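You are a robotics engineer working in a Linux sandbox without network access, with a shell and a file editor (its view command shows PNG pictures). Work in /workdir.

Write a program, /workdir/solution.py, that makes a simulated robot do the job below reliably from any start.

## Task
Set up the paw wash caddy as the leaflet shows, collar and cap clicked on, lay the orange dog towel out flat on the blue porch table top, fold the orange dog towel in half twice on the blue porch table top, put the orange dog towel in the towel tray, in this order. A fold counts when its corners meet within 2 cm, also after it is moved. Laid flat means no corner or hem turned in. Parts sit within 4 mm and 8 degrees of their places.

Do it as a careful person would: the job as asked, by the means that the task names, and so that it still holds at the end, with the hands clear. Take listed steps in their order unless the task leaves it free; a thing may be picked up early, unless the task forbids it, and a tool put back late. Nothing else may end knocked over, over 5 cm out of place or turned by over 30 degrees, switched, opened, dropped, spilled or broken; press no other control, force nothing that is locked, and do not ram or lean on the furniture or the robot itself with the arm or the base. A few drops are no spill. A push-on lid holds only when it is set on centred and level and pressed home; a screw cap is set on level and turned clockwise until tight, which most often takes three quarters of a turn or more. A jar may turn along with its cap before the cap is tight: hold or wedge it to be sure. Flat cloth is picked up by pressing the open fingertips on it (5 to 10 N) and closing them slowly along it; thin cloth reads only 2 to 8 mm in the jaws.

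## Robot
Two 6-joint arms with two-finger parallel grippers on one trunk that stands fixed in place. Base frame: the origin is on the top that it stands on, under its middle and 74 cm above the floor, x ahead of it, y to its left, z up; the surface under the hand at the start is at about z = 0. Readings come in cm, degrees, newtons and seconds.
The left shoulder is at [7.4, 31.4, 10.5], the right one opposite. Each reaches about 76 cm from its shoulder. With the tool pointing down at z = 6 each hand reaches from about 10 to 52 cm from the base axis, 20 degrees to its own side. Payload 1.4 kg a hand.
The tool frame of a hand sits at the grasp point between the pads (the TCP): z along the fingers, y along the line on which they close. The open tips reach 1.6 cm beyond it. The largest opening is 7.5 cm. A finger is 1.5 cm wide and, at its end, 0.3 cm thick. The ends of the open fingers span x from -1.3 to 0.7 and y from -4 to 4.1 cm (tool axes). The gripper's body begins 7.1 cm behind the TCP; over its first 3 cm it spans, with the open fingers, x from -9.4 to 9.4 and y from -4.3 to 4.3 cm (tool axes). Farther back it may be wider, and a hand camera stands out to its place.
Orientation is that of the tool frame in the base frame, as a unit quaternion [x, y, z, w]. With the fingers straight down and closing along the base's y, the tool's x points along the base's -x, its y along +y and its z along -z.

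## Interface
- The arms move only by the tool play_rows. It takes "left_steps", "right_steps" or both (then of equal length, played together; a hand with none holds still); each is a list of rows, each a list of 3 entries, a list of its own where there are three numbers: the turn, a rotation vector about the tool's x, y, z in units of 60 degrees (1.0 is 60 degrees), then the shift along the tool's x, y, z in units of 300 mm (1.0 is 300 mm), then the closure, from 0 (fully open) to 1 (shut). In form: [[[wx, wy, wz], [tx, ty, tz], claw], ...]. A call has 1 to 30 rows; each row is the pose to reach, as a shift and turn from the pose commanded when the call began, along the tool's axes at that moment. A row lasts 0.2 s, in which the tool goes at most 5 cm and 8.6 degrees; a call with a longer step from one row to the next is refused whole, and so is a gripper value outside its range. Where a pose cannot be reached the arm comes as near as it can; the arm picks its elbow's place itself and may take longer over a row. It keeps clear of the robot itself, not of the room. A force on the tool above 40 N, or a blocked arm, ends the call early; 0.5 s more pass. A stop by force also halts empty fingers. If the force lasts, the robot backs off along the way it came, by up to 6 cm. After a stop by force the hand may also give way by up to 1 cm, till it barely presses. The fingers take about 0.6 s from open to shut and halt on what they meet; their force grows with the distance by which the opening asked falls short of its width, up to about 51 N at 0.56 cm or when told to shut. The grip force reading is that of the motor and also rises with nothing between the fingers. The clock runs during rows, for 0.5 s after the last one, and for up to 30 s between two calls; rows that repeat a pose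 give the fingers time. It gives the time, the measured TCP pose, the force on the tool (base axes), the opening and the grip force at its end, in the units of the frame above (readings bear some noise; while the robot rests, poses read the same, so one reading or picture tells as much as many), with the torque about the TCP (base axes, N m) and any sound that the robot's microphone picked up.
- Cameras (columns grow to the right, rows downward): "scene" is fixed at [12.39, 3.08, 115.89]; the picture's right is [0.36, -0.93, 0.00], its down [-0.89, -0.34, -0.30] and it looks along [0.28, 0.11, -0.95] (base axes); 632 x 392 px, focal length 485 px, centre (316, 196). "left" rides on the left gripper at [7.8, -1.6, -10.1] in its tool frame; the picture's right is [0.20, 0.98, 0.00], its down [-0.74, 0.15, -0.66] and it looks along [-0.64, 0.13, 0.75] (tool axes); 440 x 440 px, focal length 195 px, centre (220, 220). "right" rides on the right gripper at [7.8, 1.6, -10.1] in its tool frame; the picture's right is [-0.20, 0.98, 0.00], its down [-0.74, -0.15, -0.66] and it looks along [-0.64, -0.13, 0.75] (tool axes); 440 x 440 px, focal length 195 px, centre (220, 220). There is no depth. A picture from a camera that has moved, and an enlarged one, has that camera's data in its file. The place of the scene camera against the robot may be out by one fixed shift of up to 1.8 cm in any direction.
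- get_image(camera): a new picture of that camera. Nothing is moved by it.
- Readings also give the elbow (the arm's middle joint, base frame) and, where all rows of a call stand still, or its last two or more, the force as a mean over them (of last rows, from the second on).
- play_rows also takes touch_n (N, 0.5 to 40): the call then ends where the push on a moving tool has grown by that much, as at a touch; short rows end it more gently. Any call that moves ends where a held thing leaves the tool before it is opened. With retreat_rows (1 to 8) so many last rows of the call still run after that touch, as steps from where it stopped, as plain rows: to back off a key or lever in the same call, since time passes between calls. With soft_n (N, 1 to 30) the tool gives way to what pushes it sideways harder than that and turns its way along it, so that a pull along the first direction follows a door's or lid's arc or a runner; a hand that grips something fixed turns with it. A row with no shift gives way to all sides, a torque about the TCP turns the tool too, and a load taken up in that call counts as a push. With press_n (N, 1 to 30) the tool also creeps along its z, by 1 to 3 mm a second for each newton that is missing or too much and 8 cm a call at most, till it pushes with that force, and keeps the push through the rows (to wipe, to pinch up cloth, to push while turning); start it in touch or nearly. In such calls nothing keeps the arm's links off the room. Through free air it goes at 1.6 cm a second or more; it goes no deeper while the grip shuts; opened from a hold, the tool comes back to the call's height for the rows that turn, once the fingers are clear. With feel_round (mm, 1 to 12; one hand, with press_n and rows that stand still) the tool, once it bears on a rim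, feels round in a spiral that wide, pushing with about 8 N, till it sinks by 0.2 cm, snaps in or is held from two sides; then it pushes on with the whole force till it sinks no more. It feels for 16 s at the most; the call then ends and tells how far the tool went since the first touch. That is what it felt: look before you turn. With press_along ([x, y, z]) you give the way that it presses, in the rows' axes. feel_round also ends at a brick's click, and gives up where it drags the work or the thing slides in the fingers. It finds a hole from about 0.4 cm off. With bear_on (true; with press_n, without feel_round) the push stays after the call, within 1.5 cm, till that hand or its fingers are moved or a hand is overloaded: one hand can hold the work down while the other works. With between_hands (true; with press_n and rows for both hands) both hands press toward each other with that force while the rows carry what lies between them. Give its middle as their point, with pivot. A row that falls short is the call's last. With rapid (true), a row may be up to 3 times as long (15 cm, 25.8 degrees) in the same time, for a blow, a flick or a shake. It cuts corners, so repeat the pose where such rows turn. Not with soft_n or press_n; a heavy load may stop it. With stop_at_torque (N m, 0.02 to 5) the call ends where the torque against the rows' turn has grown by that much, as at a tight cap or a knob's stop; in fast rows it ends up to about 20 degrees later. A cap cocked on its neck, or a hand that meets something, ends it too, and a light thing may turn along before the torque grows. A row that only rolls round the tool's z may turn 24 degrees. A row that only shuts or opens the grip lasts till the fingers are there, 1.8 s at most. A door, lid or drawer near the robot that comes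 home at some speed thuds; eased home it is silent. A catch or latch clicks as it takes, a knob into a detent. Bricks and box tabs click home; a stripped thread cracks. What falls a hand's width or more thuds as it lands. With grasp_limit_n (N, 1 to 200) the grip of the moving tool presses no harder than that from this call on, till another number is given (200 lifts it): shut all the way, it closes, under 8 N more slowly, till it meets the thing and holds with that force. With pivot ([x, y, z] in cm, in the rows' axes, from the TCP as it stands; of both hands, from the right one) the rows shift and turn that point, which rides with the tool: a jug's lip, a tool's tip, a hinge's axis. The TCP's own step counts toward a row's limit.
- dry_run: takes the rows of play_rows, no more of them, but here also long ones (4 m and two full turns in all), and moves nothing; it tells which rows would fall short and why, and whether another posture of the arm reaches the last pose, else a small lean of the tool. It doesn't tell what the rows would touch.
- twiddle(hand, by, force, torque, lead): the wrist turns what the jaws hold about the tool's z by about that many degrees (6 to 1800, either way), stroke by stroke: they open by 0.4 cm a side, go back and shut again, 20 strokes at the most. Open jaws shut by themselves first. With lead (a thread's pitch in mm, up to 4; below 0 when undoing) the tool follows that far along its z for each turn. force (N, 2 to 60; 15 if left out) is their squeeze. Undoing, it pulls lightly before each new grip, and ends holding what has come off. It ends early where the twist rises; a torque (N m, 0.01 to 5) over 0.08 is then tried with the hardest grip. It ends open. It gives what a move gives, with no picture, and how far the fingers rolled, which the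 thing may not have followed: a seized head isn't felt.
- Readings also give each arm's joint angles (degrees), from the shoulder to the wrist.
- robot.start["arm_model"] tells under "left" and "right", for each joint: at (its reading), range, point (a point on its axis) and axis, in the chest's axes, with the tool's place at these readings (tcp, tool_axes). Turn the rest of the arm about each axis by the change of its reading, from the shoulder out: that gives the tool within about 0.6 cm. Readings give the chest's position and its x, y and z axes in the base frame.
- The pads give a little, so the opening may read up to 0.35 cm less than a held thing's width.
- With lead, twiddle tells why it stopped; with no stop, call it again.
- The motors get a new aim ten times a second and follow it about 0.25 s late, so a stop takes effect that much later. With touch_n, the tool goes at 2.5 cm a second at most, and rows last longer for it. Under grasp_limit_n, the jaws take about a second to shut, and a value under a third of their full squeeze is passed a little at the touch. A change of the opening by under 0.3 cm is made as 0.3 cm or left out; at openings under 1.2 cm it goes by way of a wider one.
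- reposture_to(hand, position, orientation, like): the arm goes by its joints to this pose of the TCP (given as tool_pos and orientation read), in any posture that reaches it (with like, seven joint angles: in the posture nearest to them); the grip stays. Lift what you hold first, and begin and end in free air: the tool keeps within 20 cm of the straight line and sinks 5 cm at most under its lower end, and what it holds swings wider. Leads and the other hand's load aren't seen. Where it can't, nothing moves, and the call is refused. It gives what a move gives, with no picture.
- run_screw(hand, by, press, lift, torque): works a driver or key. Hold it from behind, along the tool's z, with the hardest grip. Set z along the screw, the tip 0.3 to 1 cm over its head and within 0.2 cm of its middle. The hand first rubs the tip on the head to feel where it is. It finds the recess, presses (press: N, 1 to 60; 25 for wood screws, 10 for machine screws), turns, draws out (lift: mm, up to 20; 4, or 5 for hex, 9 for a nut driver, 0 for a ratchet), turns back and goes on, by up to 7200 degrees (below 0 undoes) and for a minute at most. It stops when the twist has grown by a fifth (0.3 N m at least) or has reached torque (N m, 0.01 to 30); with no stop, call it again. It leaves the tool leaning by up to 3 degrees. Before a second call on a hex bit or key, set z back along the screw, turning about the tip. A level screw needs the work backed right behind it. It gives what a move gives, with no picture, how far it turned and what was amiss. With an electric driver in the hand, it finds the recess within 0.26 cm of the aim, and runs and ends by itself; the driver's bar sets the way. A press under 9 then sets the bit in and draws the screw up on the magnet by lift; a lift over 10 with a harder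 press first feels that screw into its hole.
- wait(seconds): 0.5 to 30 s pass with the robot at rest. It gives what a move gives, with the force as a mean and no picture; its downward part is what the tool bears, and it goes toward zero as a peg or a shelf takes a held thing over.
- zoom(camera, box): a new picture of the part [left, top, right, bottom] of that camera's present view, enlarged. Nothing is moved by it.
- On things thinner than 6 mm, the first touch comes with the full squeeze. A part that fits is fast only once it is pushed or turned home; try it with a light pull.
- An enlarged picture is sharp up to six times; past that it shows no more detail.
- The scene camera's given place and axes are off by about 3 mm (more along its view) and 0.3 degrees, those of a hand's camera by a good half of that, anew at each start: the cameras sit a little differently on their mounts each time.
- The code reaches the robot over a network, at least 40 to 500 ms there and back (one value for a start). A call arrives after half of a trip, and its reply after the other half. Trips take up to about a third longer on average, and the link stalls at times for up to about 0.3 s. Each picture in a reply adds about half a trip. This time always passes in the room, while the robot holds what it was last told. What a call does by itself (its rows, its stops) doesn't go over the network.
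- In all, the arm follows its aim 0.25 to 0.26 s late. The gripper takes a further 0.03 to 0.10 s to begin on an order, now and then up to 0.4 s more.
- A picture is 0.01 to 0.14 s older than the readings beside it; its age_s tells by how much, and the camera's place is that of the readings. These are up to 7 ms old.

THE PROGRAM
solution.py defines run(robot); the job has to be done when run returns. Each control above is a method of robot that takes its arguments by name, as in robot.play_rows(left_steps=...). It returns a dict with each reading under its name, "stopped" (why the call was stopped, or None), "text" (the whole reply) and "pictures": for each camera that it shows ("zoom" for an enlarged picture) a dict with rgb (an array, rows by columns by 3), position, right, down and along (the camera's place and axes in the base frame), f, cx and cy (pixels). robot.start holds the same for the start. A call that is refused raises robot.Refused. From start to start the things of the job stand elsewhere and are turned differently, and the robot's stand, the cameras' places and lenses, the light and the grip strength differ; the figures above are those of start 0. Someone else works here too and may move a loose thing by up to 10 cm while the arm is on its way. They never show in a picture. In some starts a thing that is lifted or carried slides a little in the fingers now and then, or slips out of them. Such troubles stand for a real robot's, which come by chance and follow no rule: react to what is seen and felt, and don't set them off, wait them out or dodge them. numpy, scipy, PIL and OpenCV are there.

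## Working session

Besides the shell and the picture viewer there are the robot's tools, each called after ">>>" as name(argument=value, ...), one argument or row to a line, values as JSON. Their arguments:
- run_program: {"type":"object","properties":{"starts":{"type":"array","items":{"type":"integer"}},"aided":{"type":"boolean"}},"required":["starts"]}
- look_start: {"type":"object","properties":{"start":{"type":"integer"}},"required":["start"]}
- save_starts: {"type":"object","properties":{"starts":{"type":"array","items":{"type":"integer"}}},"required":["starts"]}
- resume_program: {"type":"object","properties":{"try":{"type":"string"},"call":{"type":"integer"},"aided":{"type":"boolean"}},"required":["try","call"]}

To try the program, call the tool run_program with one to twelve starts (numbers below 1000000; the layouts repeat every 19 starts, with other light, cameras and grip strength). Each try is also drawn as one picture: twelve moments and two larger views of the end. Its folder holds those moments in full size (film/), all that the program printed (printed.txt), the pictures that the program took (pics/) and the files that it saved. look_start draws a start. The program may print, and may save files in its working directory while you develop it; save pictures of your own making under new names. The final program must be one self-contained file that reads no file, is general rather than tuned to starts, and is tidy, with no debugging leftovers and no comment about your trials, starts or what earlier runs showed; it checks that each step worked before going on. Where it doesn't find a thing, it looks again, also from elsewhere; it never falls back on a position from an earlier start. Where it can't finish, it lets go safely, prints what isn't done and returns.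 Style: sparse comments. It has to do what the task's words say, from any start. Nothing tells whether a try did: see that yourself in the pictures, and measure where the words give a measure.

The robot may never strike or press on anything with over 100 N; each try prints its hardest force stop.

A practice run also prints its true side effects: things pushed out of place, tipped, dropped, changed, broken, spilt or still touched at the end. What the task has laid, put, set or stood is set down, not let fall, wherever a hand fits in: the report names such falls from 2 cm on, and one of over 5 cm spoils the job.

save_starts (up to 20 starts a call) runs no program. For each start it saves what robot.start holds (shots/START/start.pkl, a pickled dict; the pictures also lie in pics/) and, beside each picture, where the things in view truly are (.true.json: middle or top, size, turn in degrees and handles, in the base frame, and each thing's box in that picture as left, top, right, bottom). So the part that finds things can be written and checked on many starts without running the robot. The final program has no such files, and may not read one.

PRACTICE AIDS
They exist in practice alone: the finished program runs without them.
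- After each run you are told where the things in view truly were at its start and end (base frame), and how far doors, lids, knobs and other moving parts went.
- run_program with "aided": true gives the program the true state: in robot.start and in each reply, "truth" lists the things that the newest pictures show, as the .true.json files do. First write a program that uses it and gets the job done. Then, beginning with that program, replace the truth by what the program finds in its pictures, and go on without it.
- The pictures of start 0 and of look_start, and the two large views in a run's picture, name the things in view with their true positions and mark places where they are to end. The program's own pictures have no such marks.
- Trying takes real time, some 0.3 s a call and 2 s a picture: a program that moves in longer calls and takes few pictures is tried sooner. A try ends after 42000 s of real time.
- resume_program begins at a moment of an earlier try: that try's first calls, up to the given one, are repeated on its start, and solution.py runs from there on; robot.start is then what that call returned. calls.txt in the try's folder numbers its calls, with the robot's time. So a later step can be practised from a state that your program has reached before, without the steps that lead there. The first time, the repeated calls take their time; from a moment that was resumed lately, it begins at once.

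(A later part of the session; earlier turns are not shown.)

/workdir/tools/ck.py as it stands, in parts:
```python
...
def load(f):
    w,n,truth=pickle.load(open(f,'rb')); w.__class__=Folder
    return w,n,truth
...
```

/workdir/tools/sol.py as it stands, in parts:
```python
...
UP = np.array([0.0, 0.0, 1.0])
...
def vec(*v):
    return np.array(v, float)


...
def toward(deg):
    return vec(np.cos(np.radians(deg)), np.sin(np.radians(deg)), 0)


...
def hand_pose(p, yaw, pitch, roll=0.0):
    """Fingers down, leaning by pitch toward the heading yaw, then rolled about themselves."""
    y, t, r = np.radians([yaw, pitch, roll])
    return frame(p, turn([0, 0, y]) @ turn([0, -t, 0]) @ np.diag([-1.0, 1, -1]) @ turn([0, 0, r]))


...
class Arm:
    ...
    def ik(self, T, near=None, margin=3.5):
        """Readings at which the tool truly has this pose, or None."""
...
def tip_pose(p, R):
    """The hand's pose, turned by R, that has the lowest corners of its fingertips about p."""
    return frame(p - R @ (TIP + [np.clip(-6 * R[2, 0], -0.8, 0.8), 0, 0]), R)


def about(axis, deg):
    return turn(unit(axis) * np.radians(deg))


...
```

```bash
cd /workdir && cat src/e_parts.py src/f_find.py src/c_edges.py
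```

```text
class Part:
    """A turned part. profile: (radius, height, colour up to the next point), from the foot's rim to the axis."""

    def __init__(self, name, profile, grip, rims=()):
        self.name, self.grip, self.rims = name, grip, rims
        self.r, self.z = (np.array([p[k] for p in profile], float) for k in (0, 1))
        self.colours = [p[2] for p in profile[:-1]]
        self.radius, self.height = self.r.max(), self.z.max()
        self.normal = unit(np.stack([np.diff(self.z), -np.diff(self.r)], 1))
        self.width = 2 * self.radius_at(grip)
        self.skin = self.spread()

    def radius_at(self, z):
        return np.interp(z, self.z + 1e-4 * np.arange(len(self.z)), self.r, left=0, right=0)

    def balls(self, T):
        """Balls that roughly fill the part at pose T."""
        size = min(self.radius, self.height / 2)
        levels = np.linspace(0.6 * size, self.height - 0.6 * size, int(self.height / size) + 1)
        c, r = [(0, 0, z) for z in levels], [min(size, self.radius_at(z)) for z in levels]
        if self.radius > size:
            c, r = c + list(ring(self.radius - size + 0.2, size, 10)[0]), r + [size] * 10
        return apply(T, c), np.array(r) + 0.15

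    def covers(self, T, eye, X, slack=0.0):
        """Which of the points X the part hides from the eye."""
        back = inv(T)
        X, eye = apply(back, X), apply(back, eye)
        way = unit(eye - X)
        nearest = ((self.height / 2 * UP - X) * way).sum(1)
        t = nearest[:, None] + np.linspace(-1, 1, 50) * (self.height / 2 + self.radius)
        Y = X[:, None] + way[:, None] * t[..., None]
        solid = (Y[..., 2] > -slack) & (Y[..., 2] < self.height + slack)
        reach = self.radius_at(np.clip(Y[..., 2], 0.01, self.height - 0.05)) + slack
        return (solid & (np.hypot(Y[..., 0], Y[..., 1]) < reach) & (t > 0.05)).any(1)

    def outline(self, eye):
        """Points of its edges as seen from `eye` (own axes), with their tangents and outward ways."""
        far, side = np.hypot(eye[0], eye[1]) + 1e-6, np.arctan2(eye[1], eye[0])
        P, tangent, outward = [], [], []
        normals = np.vstack([[0, -1], self.normal])
        for k, (r, z) in enumerate(zip(self.r[:-1], self.z[:-1])):
            a, b = normals[k], normals[k + 1]
            p, n = ring(r, z, int(20 + 16 * r))
            face = [((n * m[0] + m[1] * UP) * (eye - p)).sum(1) > 0 for m in (a, b)]
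            if a[0] * b[1] - a[1] * b[0] > 1e-3:
                on = face[0] != face[1]
                mid = unit(a + b)
                P, tangent, outward = P + [p[on]], tangent + [np.cross(UP, n[on])], outward + [n[on] * mid[0] + mid[1] * UP]
            length = np.hypot(self.r[k + 1] - r, self.z[k + 1] - z)
            cos = (r - b[1] * (eye[2] - z) / b[0]) / far if b[0] > 0.05 else 2
            if abs(cos) < 1 and length > 0.4:
                t = (np.arange(int(length / 0.25)) + 0.5)[:, None] / int(length / 0.25)
                for angle in side + np.arccos(cos) * vec(1, -1):
                    n = toward(np.degrees(angle))
                    lo, hi = n * r + z * UP, n * self.r[k + 1] + self.z[k + 1] * UP
                    P, tangent = P + [lo + t * (hi - lo)], tangent + [np.tile(unit(hi - lo), (len(t), 1))]
                    outward = outward + [np.tile(n * b[0] + b[1] * UP, (len(t), 1))]
        P, tangent, outward = np.vstack(P), np.vstack(tangent), np.vstack(outward)
        seen = ~self.covers(np.eye(4), eye, P + 0.06 * outward)
        P, tangent, outward = P[seen], tangent[seen], outward[seen]
        for r, z in self.rims:
            p, n = ring(r, z, int(20 + 16 * r))
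            on = ((eye - p) * n).sum(1) > (0 if r < self.radius_at(z - 0.02) - 0.05 else 0.3 * far)
            on &= eye[2] > z + 1 or r > self.radius_at(z - 0.02) - 0.05
            P, tangent, outward = np.vstack([P, p[on]]), np.vstack([tangent, np.cross(UP, n[on])]), np.vstack([outward, n[on]])
        return P, tangent, outward

    def spread(self):
        """Points spread over its surface, with normals, areas and colours."""
        out = []
        for k, colour in enumerate(self.colours):
            length = np.hypot(self.r[k + 1] - self.r[k], self.z[k + 1] - self.z[k])
            rows = int(length / 1.3) + 1
            for t in (np.arange(rows) + 0.5) / rows if colour else ():
                r, z = (v[k] + t * (v[k + 1] - v[k]) for v in (self.r, self.z))
                for p, n in zip(*ring(r, z, 10)):
                    out.append((p, n * self.normal[k, 0] + self.normal[k, 1] * UP, r * length / rows, colour))
        return [np.array(column) for column in zip(*out)]


PARTS = {part.name: part for part in (
    Part('washer', [(2.8, 0, 'teal'), (2.8, 6.8, None), (2.63, 6.85, 'teal'), (2.63, 8.2, 'teal'),
                    (2.33, 8.2, None), (0, 8.2, None)], 5.6, [(2.33, 8.2)]),
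    Part('liner', [(2.2, 0, 'lime'), (2.2, 8.9, 'lime'), (1.8, 8.9, None), (0, 8.9, None)], 8.3),
    Part('collar', [(3.0, 0, 'white'), (3.0, 2.5, 'white'), (2.8, 2.7, 'white'), (1.7, 2.7, None),
                    (0, 2.7, None)], 2.05, [(1.7, 2.7)]),
    Part('soap', [(1.9, 0, 'amber'), (1.9, 2.7, 'label'), (1.9, 6.7, 'amber'), (1.9, 8.05, 'amber'),
                  (1.75, 8.2, 'amber'), (1.4, 8.2, 'white'), (1.4, 9.85, 'white'), (1.27, 10, 'white'),
                  (0, 10, None)], 6.6),
    Part('brush', [(1.6, 0, 'bristle'), (1.6, 1.8, 'wood'), (1.6, 3.1, 'wood'), (0.85, 4.0, 'wood'),
                   (1.2, 5.2, 'wood'), (1.2, 6.6, 'wood'), (0.9, 7, 'wood'), (0, 7, None)], 5.8),
    Part('balm', [(1.3, 0, 'pink'), (1.3, 2.5, 'label'), (1.3, 4.8, 'pink'), (1.3, 5.7, 'pink'), (1.18, 5.8, None),
                  (0.97, 5.8, 'wax'), (0.97, 7.3, 'wax'), (0.8, 7.5, 'wax'), (0, 7.5, None)], 4.9),
    Part('cap', [(1.3, 0, 'pink'), (1.3, 1.95, 'pink'), (1.17, 2.1, 'pink'), (0, 2.1, None)], 2.0))}


def tones(rgb, blur=0.8):
    """Two logarithmic colour ratios and the brightness."""
    L = np.log(blurred(rgb, blur) + 12)
    return np.dstack([L[..., 0] - L[..., 1], L[..., 2] - L[..., 1], L.mean(2)])


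def fit_part(view, part, T, spread, mask, slack=0.6, squash=0.0):
    """Fits a part's edges from its rough pose T. spread: how far it may shift along its own axes (cm), tilt
    about its grip point (degrees) and be squashed along its y (percent). mask tests for hidden points.
    Gives the pose, the share of edge that matched and the squash."""
    x, prior = np.zeros(6), np.diag(1 / np.maximum(spread, 1e-3) ** 2)
    img, centre = tones(view.rgb, 1.0) * np.float32([1, 1, 0.3]), upright(part.grip * UP)

    def moved(x):
        return T @ centre @ twist(x * DEG6 * [1, 1, 1, 1, 1, 0]) @ inv(centre)

    def shaped(x):
        return moved(x) @ np.diag([1, 1 - (squash + x[5]) / 100, 1, 1])

    def residual(x):
        return ((view.project(apply(shaped(x), P)) - found) * n).sum(1) / max(0.5, 0.2 * pixels)

    for reach in (slack, 0.5 * slack, 0.2, 0.12):
        now = shaped(x)
        P, tangent, outward = part.outline(apply(np.linalg.inv(now), view.eye))
        W = apply(now, P)
        keep = view.inside(view.project(W), 4) & ~mask(view, W)
        if keep.sum() < 12:
            return T, 0.0, squash
        P, W, R = P[keep], W[keep], now[:3, :3]
        u, n = edge_normals(view, W, tangent[keep] @ R.T, outward[keep] @ R.T)
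        pixels = reach * view.f / np.linalg.norm(W.mean(0) - view.eye)
        found, power = search_edges(img, u, n, max(2.0, pixels), lambda a, b: np.linalg.norm(a - b, axis=2))
        x, _ = fit_steps(residual, x, np.clip(power / 0.1, 0, 1) / 6, prior)
    return moved(x), ((np.abs(residual(x)) < 2.5) & (power > 0.04)).mean(), squash + x[5]
# Hue (degrees), its spread, least saturation and the range of brightness, all against the table top.
COLOURS = {'teal': (176, 16, 0.42, -2.4, 0.2), 'lime': (253, 14, 0.5, -2.0, 0.5), 'pink': (18, 14, 0.42, -1.9, 0.3),
           'amber': (300, 13, 0.42, -1.4, 0.4), 'wood': (312, 12, 0.38, -2.4, -0.3), 'wax': (293, 18, 0.18, -0.7, 0.7),
           'towel': (331, 10, 0.6, -2.8, 0.2)}
TABLE_TINT = vec(-0.17, 0.14)


def tints(rgb, blur=0.7):
    L = np.log(blurred(rgb, blur) + 4)
    return np.dstack([L[..., 0] - L[..., 1], L[..., 2] - L[..., 1], L.mean(2)])


def table_tone(view, blockers):
    """The tints of the bare table top in this view."""
    X = np.array([(x, y, 0) for x in range(24, 58) for y in range(-22, 68)], float)
    uv = view.project(X)
    t = sample(tints(view.rgb), uv[view.inside(uv) & ~hidden(view, X, blockers)])
    t = t[(np.abs(t[:, :2] - TABLE_TINT).max(1) < 0.3) & (t[:, 2] > np.median(t[:, 2]) - 0.15)]
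    if len(t) < 20:
        raise Failed('the table top is not in view')
    return np.median(t[t[:, 1] - t[:, 0] >= np.percentile(t[:, 1] - t[:, 0], 30)], 0)


def ramp(v, lo, hi):
    return np.clip((v - lo) / (hi - lo), 0, 1)


def colour_maps(rgb, table, names=None):
    """How well each pixel fits each colour, from 0 to 1."""
    t = tints(rgb) - np.float32(np.r_[table[:2] - TABLE_TINT, table[2]])
    a, b, light = t[..., 0], t[..., 1], t[..., 2]
    hue, strength = np.degrees(np.arctan2(b, a)), np.hypot(a, b)
    maps = {name: np.exp(-(wrap(hue - h) / (1.3 * spread)) ** 4) * ramp(strength, 0.6 * least, least)
            * ramp(light, lo - 0.3, lo) * ramp(light, hi + 0.3, hi)
            for name, (h, spread, least, lo, hi) in COLOURS.items() if names is None or name in names}
    if 'wood' in maps:
        maps['wood'] *= 1 - 0.8 * cv2.dilate(cv2.erode(maps['towel'], np.ones((3, 3))), np.ones((5, 5)))
    pale = ramp(np.hypot(a - 0.03, b + 0.04), 0.24, 0.14) * ramp(b - a, 0.2, 0.08)
    maps['white'] = pale * ramp(light, -1.3, -0.9)
    maps['label'] = ramp(np.hypot(a - 0.1, b + 0.13), 0.35, 0.2) * ramp(light, -1.4, -1.0)
    if 'wax' in maps:
        maps['wax'] = np.maximum(maps['wax'], ramp(light, -0.1, 0.1) * ramp(b, 0.0, -0.05) * ramp(strength, 0.4, 0.3))
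    maps['red'] = ramp(a, 0.18, 0.46) * ramp(b, 0.15, 0.0)
    maps['bristle'] = ramp(np.hypot(a - 0.05, b + 0.15), 0.35, 0.2) * ramp(light, -0.1, -0.4) * ramp(light, -2.2, -1.8)
    return {name: m.astype(np.float32) for name, m in maps.items()}


def silhouette(view, part, T, grow=0.0):
    """Convex outline of a part in the picture."""
    P = np.vstack([ring(r + grow, z + grow * np.sign(z - 1), 14)[0] for r, z in zip(part.r[:-1], part.z[:-1])])
    return cv2.convexHull(np.clip(view.project(apply(T, P)), -3000, 3000).astype(np.int32))


class Evidence:
    """The colours of a view, and which of its pixels are free of the robot and of what is known."""

    def __init__(self, view, table, blockers):
        self.view, self.maps = view, colour_maps(view.rgb, table)
        self.free = np.ones(view.rgb.shape[:2], np.float32)
        depth = (blockers[0] - view.eye) @ view.T[:3, 2]
        for uv, far, r in zip(view.project(blockers[0]), depth, blockers[1]):
            if far > r + 0.5 and np.abs(uv).max() < 3000:
                cv2.circle(self.free, (int(uv[0]), int(uv[1])), int(view.f * r / far + 1), 0, -1)
        self.free[[0, -1]], self.free[:, [0, -1]] = 0, 0

    def explain(self, part, T):
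        if (T[:3, 3] - self.view.eye) @ self.view.T[:3, 2] > 4:
            cv2.fillConvexPoly(self.free, silhouette(self.view, part, T, 0.25), 0)

    def rate(self, part, R, spots):
        """For the part, turned by R, at each of these spots: how well it fits, and how much of it shows."""
        view = self.view
        P, N, area, colours = part.skin
        W = spots[:, None] + P @ R.T
        way = unit(view.eye - W)
        uv = view.project(W)
        shown = area * np.clip((way * (N @ R.T)).sum(2) - 0.15, 0, 1) * ((W - view.eye) @ view.T[:3, 2] > 3)
        weight = shown * sample(self.free, uv)
        fits, counts = 0, 0
        for colour in set(colours):
            on = colours == colour
            m = np.maximum(self.maps[colour], 0.8 * self.maps[colours[0]]) if colour == 'label' else self.maps[colour]
            total = weight[:, on].sum(1) + 1e-9
            fits, counts = fits + (sample(m, uv[:, on]) * weight[:, on]).sum(1) / total ** 0.5, counts + total ** 0.5
        # Just outside of it, its colours should end.
        axis, middle = R[:, 2], spots + R[:, 2] * part.height / 2
        sight = unit(view.eye - middle)
        across = unit(np.cross(sight, axis) + 1e-6)
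        ahead = np.cross(across, sight)
        flat = np.cross(across, axis)
        halo = [middle + t * part.height * axis + s * (part.radius + 0.7) * across for t in (-0.35, 0, 0.35) for s in (1, -1)]
        halo += [middle + s * (part.height / 2 * axis + 0.7 * ahead + k * flat * part.radius_at(part.height / 2 * (1 + 0.95 * s)))
                 + d * 0.6 * part.radius * across for s in (1, -1) for d in (-1, 0, 1)
                 for k in [np.sign((sight * axis).sum(1))[:, None] * (1 - 0.2 * abs(d))]]
        uv = view.project(np.stack(halo, 1))
        own = np.max([self.maps[c] for c in set(colours) - {'label', 'bristle'}], 0)
        spill = sample(own * self.free, uv).mean(1)
        return fits / counts - 0.9 * spill, weight.sum(1) / (shown.sum(1) + 1e-9)


def rate_all(evidence, part, R, spots):
    """Scores of the part at these spots over all the views, and how much was seen of it."""
    rated = np.array([e.rate(part, R, spots) for e in evidence])
    seen = rated[:, 1] ** 2
    return (rated[:, 0] * seen).sum(0) / (seen.sum(0) + 0.15), seen.sum(0)


def grid(xs, ys, step, z=0.0):
    X, Y = np.meshgrid(np.arange(xs[0], xs[1] + 1e-6, step), np.arange(ys[0], ys[1] + 1e-6, step))
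    return np.stack([X.ravel(), Y.ravel(), np.full(X.size, z)], 1)


def search_standing(evidence, part, spots):
    """Where among these spots the part stands, and the score of that."""
    likely = np.zeros(len(spots), bool)
    for e in evidence:
        own = np.max([e.maps[c] for c in set(part.skin[3]) - {'label', 'bristle'}], 0)
        likely |= sample(cv2.dilate(own * e.free, np.ones((5, 5))), e.view.project(spots + (part.height - 0.3) * UP + [0.8 * part.r[-2], 0, 0])) > 0.3
    if not likely.any():
        return spots[0], 0.0
    spot = spots[likely][rate_all(evidence, part, np.eye(3), spots[likely])[0].argmax()]
    near = spot + grid((-0.9, 0.9), (-0.9, 0.9), 0.15)
    score = rate_all(evidence, part, np.eye(3), near)[0]
    return near[score > score.max() - 0.04].mean(0), score.max()


def carve(evidence, colour, xs, ys, top):
    """Posts (x, y, radius, height) wherever all views show this colour."""
    ground = grid(xs, ys, 1.5)
    height = np.zeros(len(ground))
    for z in np.arange(0.5, top, 1.0):
        seen = vetoes = 0
        for e in evidence:
            uv = e.view.project(ground + z * UP)
            free = (sample(e.free, uv) > 0.9) & ((ground + z * UP - e.view.eye) @ e.view.T[:3, 2] > 3)
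            shows = sample(cv2.morphologyEx(e.maps[colour], cv2.MORPH_CLOSE, np.ones((9, 9))), uv) > 0.3
            seen, vetoes = seen + (free & shows), vetoes + (free & ~shows)
        height[(seen > 0) & (vetoes == 0) & ((height > 0) | (z < 3))] = z + 0.5
    return np.c_[ground[:, :2], np.full(len(ground), 0.7), height][height > 0]
def ring(radius, z=0.0, n=48, centre=(0, 0)):
    """Points of a level circle, and their outward normals."""
    a = np.linspace(0, 2 * np.pi, n, endpoint=False)
    out = np.stack([np.cos(a), np.sin(a), 0 * a], 1)
    return out * radius + [centre[0], centre[1], z], out


def blurred(rgb, blur=0.8):
    return cv2.GaussianBlur(rgb.astype(np.float32), (0, 0), blur)


def hidden(view, X, balls):
    """Which of the points X lie behind one of the balls, as the camera sees them."""
    centres, radii = balls
    if not len(centres):
        return np.zeros(len(X), bool)
    d, c = X - view.eye, centres - view.eye
    far = np.linalg.norm(d, axis=1)
    along = (d / far[:, None]) @ c.T
    miss2 = (c ** 2).sum(1) - along ** 2
    return ((miss2 < radii ** 2) & (along > radii) & (along < far[:, None])).any(1)


def join(*groups):
    return np.vstack([g[0] for g in groups]), np.concatenate([g[1] for g in groups])


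NOTHING = (np.zeros((0, 3)), np.zeros(0))


def edge_normals(view, P, tangent, outward):
    u = view.project(P)
    t = view.project(P + 0.01 * tangent) - u
    n = unit(np.stack([-t[:, 1], t[:, 0]], 1))
    return u, n * np.where(((view.project(P + 0.01 * outward) - u) * n).sum(1) < 0, -1, 1)[:, None]


def search_edges(img, u, n, reach, strength):
    """The best step along each normal. strength(inner, outer) rates the colours on its two sides."""
    pace = max(0.5, reach / 16)
    s = np.arange(-reach - 1.5, reach + 1.51, pace)
    k = max(1, int(round(1.0 / pace)))
    v = sample(img, u[:, None] + n[:, None] * s[None, :, None])
    rate, s = strength(v[:, :-2 * k], v[:, 2 * k:]), s[k:-k]
    best = np.clip((rate * (1 - 0.3 * (s / s[-1]) ** 2)).argmax(1), 1, len(s) - 2)
    a, b, c = (rate[np.arange(len(u)), best + d] for d in (-1, 0, 1))
    fine = np.clip(0.5 * (a - c) / np.minimum(a - 2 * b + c, -1e-6), -1, 1)
    return u + n * (s[best] + pace * fine)[:, None], b


def fit_steps(residual, x, weight, prior, steps=3):
    """Robust Gauss-Newton; residual(x) is in units of its noise, prior is an information matrix about 0."""
    for _ in range(steps):
        r = residual(x)
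        J = np.stack([(residual(x + 1e-3 * e) - r) / 1e-3 for e in np.eye(len(x))], 1)
        w = weight / (1 + r ** 2 / 4) ** 2
        H = J.T @ (J * w[:, None])
        x = x - np.linalg.solve(H + prior, J.T @ (w * r) + prior @ x)
    return x, H
```

```bash
cd /workdir && cat tools/folds.py && python3 tools/folds.py 043
```

```text
import re,glob,sys,numpy as np
np.set_printoptions(suppress=True,precision=1,linewidth=220)
num=lambda s:[float(x) for x in re.findall(r'-?\d+\.?\d*(?:e-?\d+)?',s)]
def fm(a): return '('+','.join('%.1f'%x for x in a)+')'
for f in sorted(glob.glob('/workdir/runs/%s_start*/log.txt'%sys.argv[1])):
    L=[l.split('] ',1) for l in open(f) if l.startswith('[')]
    st=None
    for h,l in L:
        n=h[1:].split()[0]
        if l.startswith('TOWEL '):
            name=l.split()[1]; c=np.array(num(l)[:12]).reshape(4,3)
            if name=='half':
                # order: top left, bottom left, bottom right, top right
                left=np.argsort(-c[:,1]); l2,r2=left[:2],left[2:]
                A,B=sorted(l2,key=lambda i:-c[i,2]); D,C=sorted(r2,key=lambda i:-c[i,2])
                st=dict(i=[A,B,C,D],s=f"{f.split('/')[-2][9:]}/{n} F1 L{fm(c[A,:2]-c[B,:2])} R{fm(c[D,:2]-c[C,:2])} z{fm(c[[A,D],2])}")
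            elif st and name in('quarter','tray'):
                q=c[st['i']]; m=np.linalg.norm(q[:,None,:2]-q[:,:2],axis=2).max()
                if name=='quarter': print(st['s'],'| Q A%s B%s D%s'%tuple(fm(q[k,:2]-q[2,:2]) for k in(0,1,3)),'max %.1f'%m,end=' ')
                else:
                    d=q[:,:2]-q[2,:2]; d=np.c_[-d[:,1],d[:,0]]
                    print('     tray A%s B%s D%s'%tuple(fm(d[k]) for k in(0,1,3)),'max %.1f'%m)
                st['q']=name=='quarter'
        elif st and l.startswith('grip') and len(num(l))==1 and 'q' not in st: st['s']+=' g%.2f'%num(l)[0]
        elif st and l.startswith('b far'): st['s']+=' b'+fm(num(l))
        elif st and l.startswith('folded?') and st.get('q'): k=num(l); print('sil',fm(k[8:12]),'led',k[-1]); st['q']=False
        elif st and l.startswith('pile'): print('     pile',num(l)[3])
43/501 F1 L(2.6,-1.0) R(1.7,-0.2) z(1.1,0.4) g0.27 b(4.8,9.9,8.2) | Q A(1.8,1.7) B(5.6,19.6) D(1.7,-0.3) max 20.4 44/658 F1 L(-0.8,-1.0) R(0.0,-0.4) z(1.3,1.4) g0.48 b(5.0,6.0,6.2) | Q A(-2.0,-0.4) B(-2.3,0.7) D(-0.2,-0.3) max 2.4 sil (-0.7,-0.1,0.2,0.1) led 2.2
44/789 F1 L(0.2,-1.7) R(-0.6,-1.1) z(2.0,1.5) g0.38 b(5.3,6.4,5.2) | Q A(-2.4,-0.7) B(-2.3,-0.6) D(-0.7,-1.0) max 2.5 sil (-0.7,0.2,0.3,0.1) led 1.7
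44/1220 F1 L(0.2,-1.2) R(-0.4,-0.6) z(1.5,0.8) g0.53 b(5.1,8.7,8.4) | Q A(-1.0,1.8) B(-1.3,3.6) D(-0.3,-0.7) max 4.4 sil (1.4,0.2,1.3,-0.5) led 4.8
     pile 1.37
     tray A(-1.5,1.2) B(-1.3,3.3) D(-1.3,-1.8) max 5.1
46/381 F1 L(0.0,-1.3) R(0.2,-0.1) z(1.9,1.4) g0.46 b(4.9,8.8,8.8) | Q A(-0.4,2.1) B(-0.8,3.6) D(0.5,0.1) max 3.7 sil (0.7,-0.0,0.8,-0.3) led 3.3
46/510 F1 L(-2.4,0.8) R(0.2,-0.8) z(0.3,1.2) g0.48 b(5.2,9.1,8.1) | Q A(-1.1,2.0) B(1.4,0.8) D(0.1,-0.8) max 3.0 sil (-0.3,0.5,0.5,1.4) led 3.0
46/645 F1 L(0.5,-1.0) R(-0.1,-0.5) z(1.5,1.4) g0.42 b(4.9,8.8,8.8) | Q A(-0.5,0.1) B(-1.1,1.5) D(0.0,-0.5) max 2.3 sil (-0.5,0.3,0.3,-0.5) led 2.4
     pile 1.82
     tray A(-1.6,-0.4) B(-2.0,1.5) D(-0.4,-0.2) max 2.5
48/594 F1 L(0.7,-1.4) R(-0.5,-0.8) z(1.0,0.9) g0.31 b(5.4,9.1,6.8) | Q A(0.3,2.4) B(-0.7,4.0) D(-0.4,-0.7) max 4.7 sil (0.1,-0.2,0.4,-0.3) led 5.1
48/754 F1 L(1.7,-1.4) R(-0.1,-1.2) z(1.4,1.4) g0.22 b(5.0,7.7,7.1) | Q A(-1.1,15.1) B(-2.1,1.0) D(0.0,-1.1) max 16.2 sil (0.1,1.0,0.1,-0.9) led 6.5
50/404 F1 L(0.0,-1.1) R(-0.2,-0.4) z(1.6,1.3) g0.38 b(5.2,10.0,7.8) | Q A(0.8,2.0) B(0.0,3.3) D(0.0,-0.2) max 3.5 sil (-0.1,0.4,0.3,1.0) led 2.9
50/644 F1 L(0.5,-0.9) R(-0.3,-0.8) z(1.3,1.0) g0.49 b(5.0,8.4,7.9) | Q A(-1.0,-0.8) B(-1.6,0.4) D(-0.1,-0.9) max 2.0 sil (-0.3,0.2,0.4,0.3) led 2.0
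50/817 F1 L(0.4,-1.4) R(-0.3,-0.5) z(1.8,1.2) g0.42 b(5.3,10.7,10.7) | Q A(0.8,1.3) B(0.4,2.9) D(-0.2,-0.6) max 3.6 sil (0.1,0.7,0.5,0.8) led 3.2
     pile 1.52
     tray A(0.9,0.7) B(-0.4,1.7) D(-0.4,-1.4) max 3.1
51/681 F1 L(1.2,-0.7) R(-0.7,-0.6) z(0.8,0.7) g0.38 b(5.2,7.7,6.4) | Q A(0.0,0.2) B(-2.3,2.1) D(-0.4,-0.5) max 3.2 sil (-0.7,-0.0,-0.0,0.0) led 2.4
51/866 F1 L(0.3,-1.5) R(-0.7,-1.0) z(3.0,1.3) g0.38 b(5.5,5.5,4.4) | Q A(-4.6,18.1) B(-2.2,1.0) D(-0.7,-1.0) max 19.5 sil (-0.5,0.2,0.1,-0.3) led 3.8
52/462 F1 L(-1.3,1.2) R(-0.2,-0.7) z(0.3,1.2) g0.40 b(5.2,8.7,8.7) | Q A(-1.0,2.4) B(1.1,1.3) D(-0.1,-0.6) max 3.1 sil (-0.2,0.2,0.3,1.3) led 2.9
52/661 F1 L(-0.3,-1.1) R(-0.1,0.0) z(1.3,1.2) g0.43 b(5.1,9.0,7.5) | Q A(0.2,1.5) B(-0.8,3.1) D(0.1,0.1) max 3.2 sil (-0.2,0.5,-0.1,0.1) led 2.2
52/899 F1 L(-0.9,-1.0) R(-0.1,-0.6) z(2.3,1.4) g0.47 b(5.1,8.0,7.4) | Q A(-0.7,-0.8) B(-0.6,0.2) D(0.0,-0.7) max 1.1 sil (-0.7,0.1,0.3,-0.3) led 2.0
     pile 1.66
     tray A(4.9,-3.3) B(6.3,-2.6) D(6.2,-2.9) max 6.8
53/741 F1 L(1.6,-1.4) R(0.2,-0.4) z(0.5,1.2) g0.35 b(5.1,8.3,6.6) | Q A(1.2,1.5) B(-0.9,2.3) D(0.4,-0.4) max 3.0 sil (0.1,0.5,-0.1,0.6) led 3.9
53/970 F1 L(-3.1,1.8) R(0.3,-1.1) z(0.3,1.1) g0.29 b(4.5,9.8,7.9) | Q A(6.4,16.6) B(2.2,1.4) D(0.5,-1.1) max 18.7 53/1123 F1 L(-1.8,1.4) R(0.2,-0.9) z(0.3,0.9) g0.48 b(5.1,7.3,7.3) | Q A(-2.5,-0.2) B(-0.7,-0.7) D(0.2,-0.9) max 2.8 sil (-0.9,-0.2,0.5,-0.3) led 4.5
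     pile 1.5
     tray A(-2.6,-2.3) B(-0.6,-2.5) D(0.8,-2.0) max 3.5
55/432 F1 L(-2.0,1.7) R(-0.1,-1.3) z(0.4,1.6) g0.35 b(5.3,8.6,6.9) | Q A(-2.3,1.0) B(-1.3,-1.2) D(-0.1,-1.2) max 3.1 sil (-1.0,-0.0,1.1,-0.2) led 4.7
55/768 F1 L(0.0,-1.2) R(-0.5,-1.2) z(1.4,1.0) g0.43 b(5.0,7.9,7.9) | Q A(-0.8,-1.4) B(-0.7,-0.4) D(-0.4,-1.2) max 1.6 sil (-0.6,0.0,0.6,-0.5) led 1.9
55/921 F1 L(-0.2,-1.4) R(-0.6,-0.8) z(2.3,1.6) g0.27 b(4.5,9.3,7.9) | Q A(-0.9,1.0) B(7.3,16.9) D(-0.5,-0.7) max 19.3 
```

```bash
cd /workdir && grep -h -A3 "TOWEL half" runs/043_*/log.txt | grep -v "^--" | grep -E "TOWEL half|folded\?" | cut -c1-230 | head -70
```

```text
[501 t=748 r=1621] TOWEL half [[35.9, 18.9, 1.1], [33.3, 19.9, 0.3], [37.9, -20.8, 0.3], [39.6, -21.0, 0.4]] top 2.0
[501 t=748 r=1621] folded? [[20.8, 18.9], [34.9, 19.3], [38.8, -21.0], [25.2, -22.4]] [ 0.18  0.49 -0.97  0.05] 1.021 ledge 0.5
[658 t=1450 r=3263] TOWEL half [[36.7, 17.3, 1.3], [37.5, 18.3, 0.5], [38.6, -23.0, 0.6], [38.6, -23.4, 1.4]] top 2.2
[658 t=1450 r=3263] folded? [[24.4, 17.4], [36.6, 18.0], [38.0, -23.9], [24.8, -23.1]] [-0.94 -1.45  0.58 -0.41] 0.994 ledge 0.9
[789 t=1719 r=4314] TOWEL half [[40.4, -21.6, 0.3], [39.8, -22.7, 1.5], [39.4, 17.5, 2.0], [39.2, 19.2, 0.3]] top 2.9
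[789 t=1719 r=4314] folded? [[26.3, 18.8], [39.1, 19.0], [39.6, -23.2], [26.4, -22.9]] [ 0.24 -0.88  0.86 -0.45] 1.013 ledge 1.1
[1220 t=2735 r=6545] TOWEL half [[38.8, 19.2, 0.5], [39.0, 18.0, 1.5], [38.6, -22.8, 0.8], [39.0, -22.2, 0.5]] top 1.7
[1220 t=2735 r=6545] folded? [[25.3, 18.3], [38.8, 19.1], [38.4, -22.9], [25.0, -22.3]] [-0.77 -0.19  0.54 -0.2 ] 1.007 ledge 0.6
[381 t=520 r=994] TOWEL half [[38.5, 19.6, 0.3], [38.5, 18.3, 1.9], [40.1, -21.7, 1.4], [39.9, -21.6, 0.3]] top 2.1
[381 t=520 r=994] folded? [[25.2, 19.6], [38.2, 20.1], [39.9, -21.0], [26.6, -21.7]] [-0.02 -0.59 -0.26 -0.3 ] 0.99 ledge 0.7
[510 t=738 r=1601] TOWEL half [[39.7, -21.4, 1.2], [39.5, -20.6, 0.3], [37.4, 20.2, 0.3], [39.8, 19.4, 0.3]] top 2.0
[510 t=738 r=1601] folded? [[25.1, 20.6], [39.4, 20.2], [39.3, -21.0], [25.8, -20.8]] [ 0.07  0.68 -0.24 -0.14] 1.02 ledge 0.4
[645 t=980 r=2159] TOWEL half [[38.8, 18.2, 1.5], [38.3, 19.2, 0.6], [40.5, -22.2, 0.5], [40.4, -22.7, 1.4]] top 1.9
[645 t=980 r=2159] folded? [[25.1, 18.9], [38.4, 19.8], [40.2, -22.3], [26.7, -22.2]] [-0.32 -0.35  0.73 -0.14] 1.011 ledge 0.5
[594 t=1054 r=2144] TOWEL half [[39.9, 19.3, 0.3], [40.6, 17.9, 1.0], [37.1, -22.7, 0.9], [37.6, -21.9, 0.5]] top 2.0
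[594 t=1054 r=2144] folded? [[27.7, 20.6], [40.9, 19.0], [37.4, -22.0], [23.8, -21.2]] [ 0.6  -0.4  -0.2  -0.03] 0.999 ledge 1.1
[754 t=1377 r=2891] TOWEL half [[38.7, -21.9, 0.5], [38.6, -23.1, 1.4], [39.6, 17.8, 1.4], [37.9, 19.2, 0.6]] top 2.1
[754 t=1377 r=2891] folded? [[26.1, 19.0], [39.0, 18.5], [38.5, -22.9], [24.8, -22.0]] [-0.4  -0.74 -0.07  0.02] 1.002 ledge 1.4
[404 t=556 r=1150] TOWEL half [[39.3, 19.0, 0.3], [39.3, 17.9, 1.6], [39.6, -22.3, 1.3], [39.8, -21.9, 0.5]] top 2.0
[404 t=556 r=1150] folded? [[26.6, 19.3], [40.0, 19.1], [40.4, -21.8], [27.0, -22.7]] [ 0.56 -0.2  -0.53 -0.21] 1.004 ledge 0.5
[644 t=988 r=2160] TOWEL half [[39.0, -23.1, 1.0], [39.3, -22.3, 0.6], [38.5, 18.9, 0.5], [39.0, 18.0, 1.3]] top 1.9
[644 t=988 r=2160] folded? [[26.4, 18.7], [39.6, 19.1], [39.8, -23.2], [26.6, -22.4]] [-0.34 -0.46  0.88 -0.44] 1.013 ledge 0.8
[817 t=1321 r=3020] TOWEL half [[39.5, 19.6, 0.3], [39.9, 18.2, 1.8], [37.3, -22.4, 1.2], [37.6, -21.9, 0.5]] top 1.8
[817 t=1321 r=3020] folded? [[27.2, 20.1], [40.8, 19.6], [38.0, -22.3], [24.9, -20.9]] [-0.38 -0.    0.65 -0.5 ] 1.01 ledge 0.9
[681 t=1303 r=2644] TOWEL half [[38.4, 19.7, 0.3], [39.6, 19.0, 0.8], [40.0, -21.6, 0.7], [40.7, -21.0, 0.4]] top 2.1
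[681 t=1303 r=2644] folded? [[26.8, 19.6], [40.1, 19.7], [40.9, -21.3], [27.9, -21.4]] [-0.4  -0.33 -0.38 -0.59] 0.986 ledge 0.5
[866 t=1699 r=4186] TOWEL half [[39.5, -22.1, 0.5], [38.8, -23.1, 1.3], [39.3, 17.4, 3.0], [39.0, 18.9, 0.7]] top 3.0
[866 t=1699 r=4186] folded? [[27.8, 18.9], [40.0, 19.0], [39.6, -23.1], [26.3, -21.9]] [-0.58 -1.44  0.76 -0.32] 1.003 ledge 2.2
[462 t=757 r=1527] TOWEL half [[40.0, 20.2, 0.3], [41.3, 19.0, 0.3], [40.3, -21.7, 1.2], [40.5, -21.0, 0.5]] top 2.2
[462 t=757 r=1527] folded? [[28.5, 19.9], [42.0, 19.7], [40.7, -21.9], [27.4, -22.2]] [ 0.65 -0.16  0.28 -0.27] 1.011 ledge 0.5
[661 t=1170 r=2506] TOWEL half [[40.2, -21.9, 1.2], [40.3, -21.9, 0.6], [39.8, 19.5, 0.3], [39.5, 18.4, 1.3]] top 1.9
[661 t=1170 r=2506] folded? [[26.5, 19.0], [40.1, 19.2], [40.5, -22.2], [27.0, -22.8]] [ 0.42  0.02 -0.01 -0.17] 1.011 ledge 0.8
[899 t=1650 r=4147] TOWEL half [[37.7, -22.5, 0.3], [37.6, -23.1, 1.4], [37.7, 17.6, 2.3], [38.6, 18.6, 0.5]] top 2.3
[899 t=1650 r=4147] folded? [[25.6, 17.9], [38.9, 18.1], [37.9, -24.0], [24.6, -23.0]] [-0.51 -0.37  0.64 -0.3 ] 1.005 ledge 1.1
[741 t=1441 r=3402] TOWEL half [[38.4, 19.6, 0.3], [40.0, 18.2, 0.5], [40.1, -21.7, 1.2], [39.9, -21.3, 0.4]] top 2.0
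[741 t=1441 r=3402] folded? [[26.9, 19.2], [40.4, 19.3], [40.6, -21.5], [27.4, -22.6]] [ 0.47 -0.21 -0.55 -0.42] 0.993 ledge 0.5
[970 t=1915 r=4929] TOWEL half [[38.1, -22.5, 1.1], [37.8, -21.4, 0.3], [37.4, 20.1, 0.3], [40.5, 18.3, 0.3]] top 1.9
[970 t=1915 r=4929] folded? [[26.2, 19.2], [40.9, 18.0], [38.7, -22.8], [25.1, -21.4]] [-0.76  1.1  -0.59  0.04] 1.018 ledge 0.5
[1123 t=2217 r=5544] TOWEL half [[38.2, -23.5, 0.4], [38.4, -24.4, 0.9], [38.6, 16.4, 0.3], [36.8, 17.8, 0.3]] top 2.0
[1123 t=2217 r=5544] folded? [[25.7, 17.1], [39.0, 17.6], [38.9, -25.1], [25.5, -23.7]] [-0.65 -0.3   1.29 -0.18] 1.012 ledge 0.6
[432 t=673 r=1345] TOWEL half [[41.3, 17.7, 0.3], [39.3, 19.4, 0.4], [40.1, -21.2, 0.3], [40.0, -22.5, 1.6]] top 2.0
[432 t=673 r=1345] folded? [[27.7, 19.5], [41.7, 19.4], [40.5, -22.7], [27.1, -22.2]] [ 0.31  0.31  0.73 -0.2 ] 1.015 ledge 0.5
[768 t=1391 r=3048] TOWEL half [[39.5, -21.3, 0.3], [39.0, -22.5, 1.0], [37.4, 18.4, 1.4], [37.4, 19.6, 0.5]] top 1.7
[768 t=1391 r=3048] folded? [[24.3, 18.2], [37.6, 19.8], [39.8, -22.4], [26.5, -22.0]] [-1.11 -0.22  0.9  -0.38] 1.001 ledge 0.8
[921 t=1697 r=4242] TOWEL half [[41.1, 15.2, 2.3], [41.3, 16.6, 0.4], [38.3, -23.9, 0.3], [37.7, -24.7, 1.6]] top 2.7
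[921 t=1697 r=4242] folded? [[29.7, 17.8], [41.8, 16.5], [38.4, -25.4], [25.2, -23.1]] [-0.2  -1.4   0.67 -0.28] 1.0 ledge 1.6
```

```bash
cd /workdir && cat tools/ck.py tools/smoke.py tools/build.py tools/l.sh tools/s.sh; ls runs/043_start46/*.pkl runs/043_start50/*.pkl; cat /tmp/t1.py
```

```text
import sys, types, pickle, json, glob, os
sys.path.insert(0,'/workdir/tools')
import sol
from sol import *
from PIL import Image
m=types.ModuleType('<run_path>'); m.__dict__.update(vars(sol)); sys.modules['<run_path>']=m
def load(f):
    w,n,truth=pickle.load(open(f,'rb')); w.__class__=Folder
    return w,n,truth
def pic(f):
    d=json.load(open(f[:-4]+'.json'))
    return d,np.array(Image.open(f).convert('RGB'))
def pics(run):
    calls=[int(l.split()[0]) for l in open(run+'/calls.txt') if l[0].isdigit() and l.split()[3] in('zoom','get_image')]
    files=sorted(glob.glob(run+'/pics/*.png'),key=lambda f:int(os.path.basename(f).split('_')[0]))
    files=[f for f in files if int(os.path.basename(f).split('_')[0])>0]
    return calls,files
def view_of(f,T):
    d,rgb=pic(f); d['rgb']=rgb
    return View.of(d).at(T)
import sys; sys.path.insert(0,'/workdir/tools')
from ck import *
import time
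os.chdir('/tmp')
sol.dbg_img=lambda *a:None; sol.dbg_keep=lambda *a:None
class Fake(Folder):
    cloth=0.45
    def call(self,name,**a):
        sol._STATE['reply']={'left_gripper_force':0,'right_gripper_force':0}
        for arm in self.arms:
            rows=a.get(arm.side+'_steps')
            if rows:
                last=np.eye(4)
                for r in rows:
                    T=frame(np.array(r[1])*30,turn(np.radians(np.array(r[0])*60))); d=gap(last,T); last=T
                    assert d[0]<5 and d[1]<8.6,d
                    assert 0<=r[2]<=1
            arm.q=arm.aim.copy(); arm.opening=max(self.cloth,OPEN*(1-arm.claw))
        return {'stopped':None}
    def look(self,arm=None,at=None,pad=0):
        v=self.cameras['scene' if arm is None else arm.side].at(self.survey.scene() if arm is None else arm.camera())
        h,w=v.rgb.shape[:2]
        X=v.on_plane(np.stack(np.meshgrid(np.arange(w),np.arange(h)),-1),0.3)
        (x0,x1),(y0,y1)=self.rect()
        m=(X[...,0]>x0)&(X[...,0]<x1)&(X[...,1]>y0)&(X[...,1]<y1)
        return View(np.uint8(np.where(m[...,None],[170,65,30],[130,155,180])),v.T,v.f,v.c)
def fake(f):
    w=load(f)[0]; w.__class__=Fake; w.tables={}; w.home=vec(22,-1,0); w.posts['towel']=(37,0,32,5.5)
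    w.rect=lambda:((24,51.3),(-21.7,19.7)); w.evidence(); return w
import sys,glob,os
os.chdir('/workdir')
final='final' in sys.argv
extra=[a for a in sys.argv[1:] if a.endswith('.py')]
files=sorted(glob.glob('src/[a-z]_*.py'))
if not final: files.insert(1,'src/dbg.py')
out=[]
for f in files+extra:
    t=open(f).read().strip('\n')
    if final: t='\n'.join(l for l in t.split('\n') if '#DBG' not in l)
    out.append(t)
src='\n\n\n'.join(out)+'\n'
compile(src,'solution.py','exec')
open('solution.py' if 'lib' not in sys.argv else 'tools/sol.py','w').write(src.replace("open('log.txt', 'w')","sys.stdout").replace('import pickle, os','import sys, pickle, os') if 'lib' in sys.argv else src)
print(len(src.split('\n')),'lines')
#!/bin/bash
# usage: l.sh run [pattern-to-drop]  -> compact log
cd /workdir; grep -v -E "${2:-travel|sight }" runs/$1/log.txt | sed -E 's/  +/ /g; s/\[ /[/g; s/ \]/]/g; s/([0-9]\.[0-9][0-9])[0-9]+/\1/g; s/ t=[0-9]+ r=[0-9]+//' | cut -c1-180
#!/bin/bash
# usage: s.sh cols scale regex [run] -> compact log + montage of matching pictures
cd /workdir; R=${4:-$(ls runs | tail -1)}; echo $R; tools/l.sh $R; rm -f v/a.png; python3 tools/mont.py v/a.png $1 $2 $(ls runs/$R/d*.jpg | grep -E "$3")
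runs/043_start46/ck_both_308.pkl
runs/043_start46/ck_flat_349.pkl
runs/043_start46/ck_flat_478.pkl
runs/043_start46/ck_flat_614.pkl
runs/043_start46/ck_half_381.pkl
runs/043_start46/ck_half_510.pkl
runs/043_start46/ck_half_645.pkl
runs/043_start46/ck_quarter_410.pkl
runs/043_start46/ck_quarter_539.pkl
runs/043_start46/ck_quarter_674.pkl
runs/043_start46/ck_spread_314.pkl
runs/043_start46/ck_spread_332.pkl
runs/043_start46/ck_spread_413.pkl
runs/043_start46/ck_spread_429.pkl
runs/043_start46/ck_spread_445.pkl
runs/043_start46/ck_spread_461.pkl
runs/043_start46/ck_spread_546.pkl
runs/043_start46/ck_spread_562.pkl
runs/043_start46/ck_spread_581.pkl
runs/043_start46/ck_spread_599.pkl
runs/043_start50/ck_both_316.pkl
runs/043_start50/ck_flat_372.pkl
runs/043_start50/ck_flat_612.pkl
runs/043_start50/ck_flat_786.pkl
runs/043_start50/ck_half_404.pkl
runs/043_start50/ck_half_644.pkl
runs/043_start50/ck_half_817.pkl
runs/043_start50/ck_quarter_433.pkl
runs/043_start50/ck_quarter_675.pkl
runs/043_start50/ck_quarter_846.pkl
runs/043_start50/ck_spread_322.pkl
runs/043_start50/ck_spread_341.pkl
runs/043_start50/ck_spread_356.pkl
runs/043_start50/ck_spread_436.pkl
runs/043_start50/ck_spread_452.pkl
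runs/043_start50/ck_spread_471.pkl
runs/043_start50/ck_spread_486.pkl
runs/043_start50/ck_spread_502.pkl
runs/043_start50/ck_spread_518.pkl
runs/043_start50/ck_spread_533.pkl
runs/043_start50/ck_spread_549.pkl
runs/043_start50/ck_spread_565.pkl
runs/043_start50/ck_spread_580.pkl
runs/043_start50/ck_spread_596.pkl
runs/043_start50/ck_spread_682.pkl
runs/043_start50/ck_spread_698.pkl
runs/043_start50/ck_spread_718.pkl
runs/043_start50/ck_spread_738.pkl
runs/043_start50/ck_spread_753.pkl
runs/043_start50/ck_spread_771.pkl
import sys; sys.path.insert(0,'/workdir/tools')
from smoke import *
w=fake('/workdir/runs/038_start41/ck_spread_446.pkl')
s=w.see_towel(); print(w.lies_ready(s)); C=s.corners()
for ends in (C[[0,3]],C[[1,2]]):
    t=time.time(); plan=w.plan_lift(s,list(ends)); print(plan and plan[2], time.time()-t); w.hang_and_lay(*plan,3); w.park(w.arms,TOWEL_AREA)
w.fetch(s)
w.rect=lambda:((24,51.3),(-21.7,19.7)) if w.left.claw<0.9 else ((20,38),(-21.7,19.7))
w.fold_across(C)
w.rect=lambda:((24,38),(-21.7,19.7)) if w.left.claw<0.9 or w.tip(w.left)[2]<1.5 else ((24,38),(-4,25))
s=w.see_towel(2); print(s.is_folded(LONG,SHORT/2)); w.fold_along(s.corners())
w.rect=lambda:((24,38),(-4,17)); w.cloth=1.5; w.moved=lambda n:False
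s=w.see_towel(4); print(s.is_folded(LONG/2,SHORT/2)); w.stow(s.corners())
```

```bash
cd /workdir && python3 tools/build.py lib && cat > /tmp/t5.py <<'E'
import sys; sys.path.insert(0,'/workdir/tools')
from ck import *
w=load('/workdir/runs/043_start46/ck_half_381.pkl')[0]
arm=w.right
print(arm.base, arm.range.tolist())
def R_of(layheading,tilt,side=1):
    # fingers lean toward layheading (where the cloth trails)
    R=hand_pose(np.zeros(3),layheading-90*side,0)[:3,:3]
    return about(np.cross(toward(layheading),UP),tilt)@R
def mintilt(p,h,side):
    ok=[t for t in range(-20,85,5) if arm.ik(tip_pose(vec(*p),R_of(h,t,side)),margin=5) is not None]
    return (ok[0],ok[-1]) if ok else None
for h,side in((90,1),(47,1),(47,-1),(60,1)):
  print('trail heading',h,side)
  for p in [(33,-1,0),(33,-1,12),(33,-1,23),(33,8,22),(33,14,21),(40,6,22),(33,-12,1.5),(26,-10,1.5)]:
    print('  ',p,mintilt(p,h,side))
for side in (1,-1):
  print('tray',side)
  for p in [(45,-35,25),(52,-35,24),(55,-35,22),(45,-35,14),(35,-35,7),(29,-35,2),(24,-35,2)]:
    print('  ',p,mintilt(p,0,side))
E
python3 /tmp/t5.py
```

```text
2495 lines
[  6.   -30.01   0.  ] [[-148.0, 173.0], [-88.0, 118.0], [2.0, 175.0], [-88.0, 88.0], [2.0, 178.0], [-118.0, 118.0]]
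trail heading 90 1
   (33, -1, 0) (-15, 80)
   (33, -1, 12) (10, 80)
   (33, -1, 23) (35, 80)
   (33, 8, 22) (35, 80)
   (33, 14, 21) (40, 80)
   (40, 6, 22) (45, 80)
   (33, -12, 1.5) (-20, 80)
   (26, -10, 1.5) (-20, 80)
trail heading 47 1
   (33, -1, 0) (-10, 70)
   (33, -1, 12) (5, 80)
   (33, -1, 23) (20, 80)
   (33, 8, 22) (25, 80)
   (33, 14, 21) (30, 80)
   (40, 6, 22) (30, 80)
   (33, -12, 1.5) (-20, 65)
   (26, -10, 1.5) (-20, 50)
trail heading 47 -1
   (33, -1, 0) (-10, 70)
   (33, -1, 12) (5, 80)
   (33, -1, 23) (20, 80)
   (33, 8, 22) (25, 80)
   (33, 14, 21) (30, 80)
   (40, 6, 22) (30, 80)
   (33, -12, 1.5) (-20, 55)
   (26, -10, 1.5) (-20, 45)
trail heading 60 1
   (33, -1, 0) (-10, 70)
   (33, -1, 12) (5, 80)
   (33, -1, 23) (25, 80)
   (33, 8, 22) (25, 80)
   (33, 14, 21) (30, 80)
   (40, 6, 22) (30, 80)
   (33, -12, 1.5) (-20, 75)
   (26, -10, 1.5) (-20, 55)
tray 1
   (45, -35, 25) (25, 80)
   (52, -35, 24) (30, 80)
   (55, -35, 22) (30, 80)
   (45, -35, 14) (10, 80)
   (35, -35, 7) (-10, 65)
   (29, -35, 2) (-20, 50)
   (24, -35, 2) (-20, 50)
tray -1
   (45, -35, 25) (25, 80)
   (52, -35, 24) (30, 80)
   (55, -35, 22) (25, 80)
   (45, -35, 14) (5, 80)
   (35, -35, 7) (-10, 60)
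   (29, -35, 2) (-20, 40)
   (24, -35, 2) (-20, 40)
```

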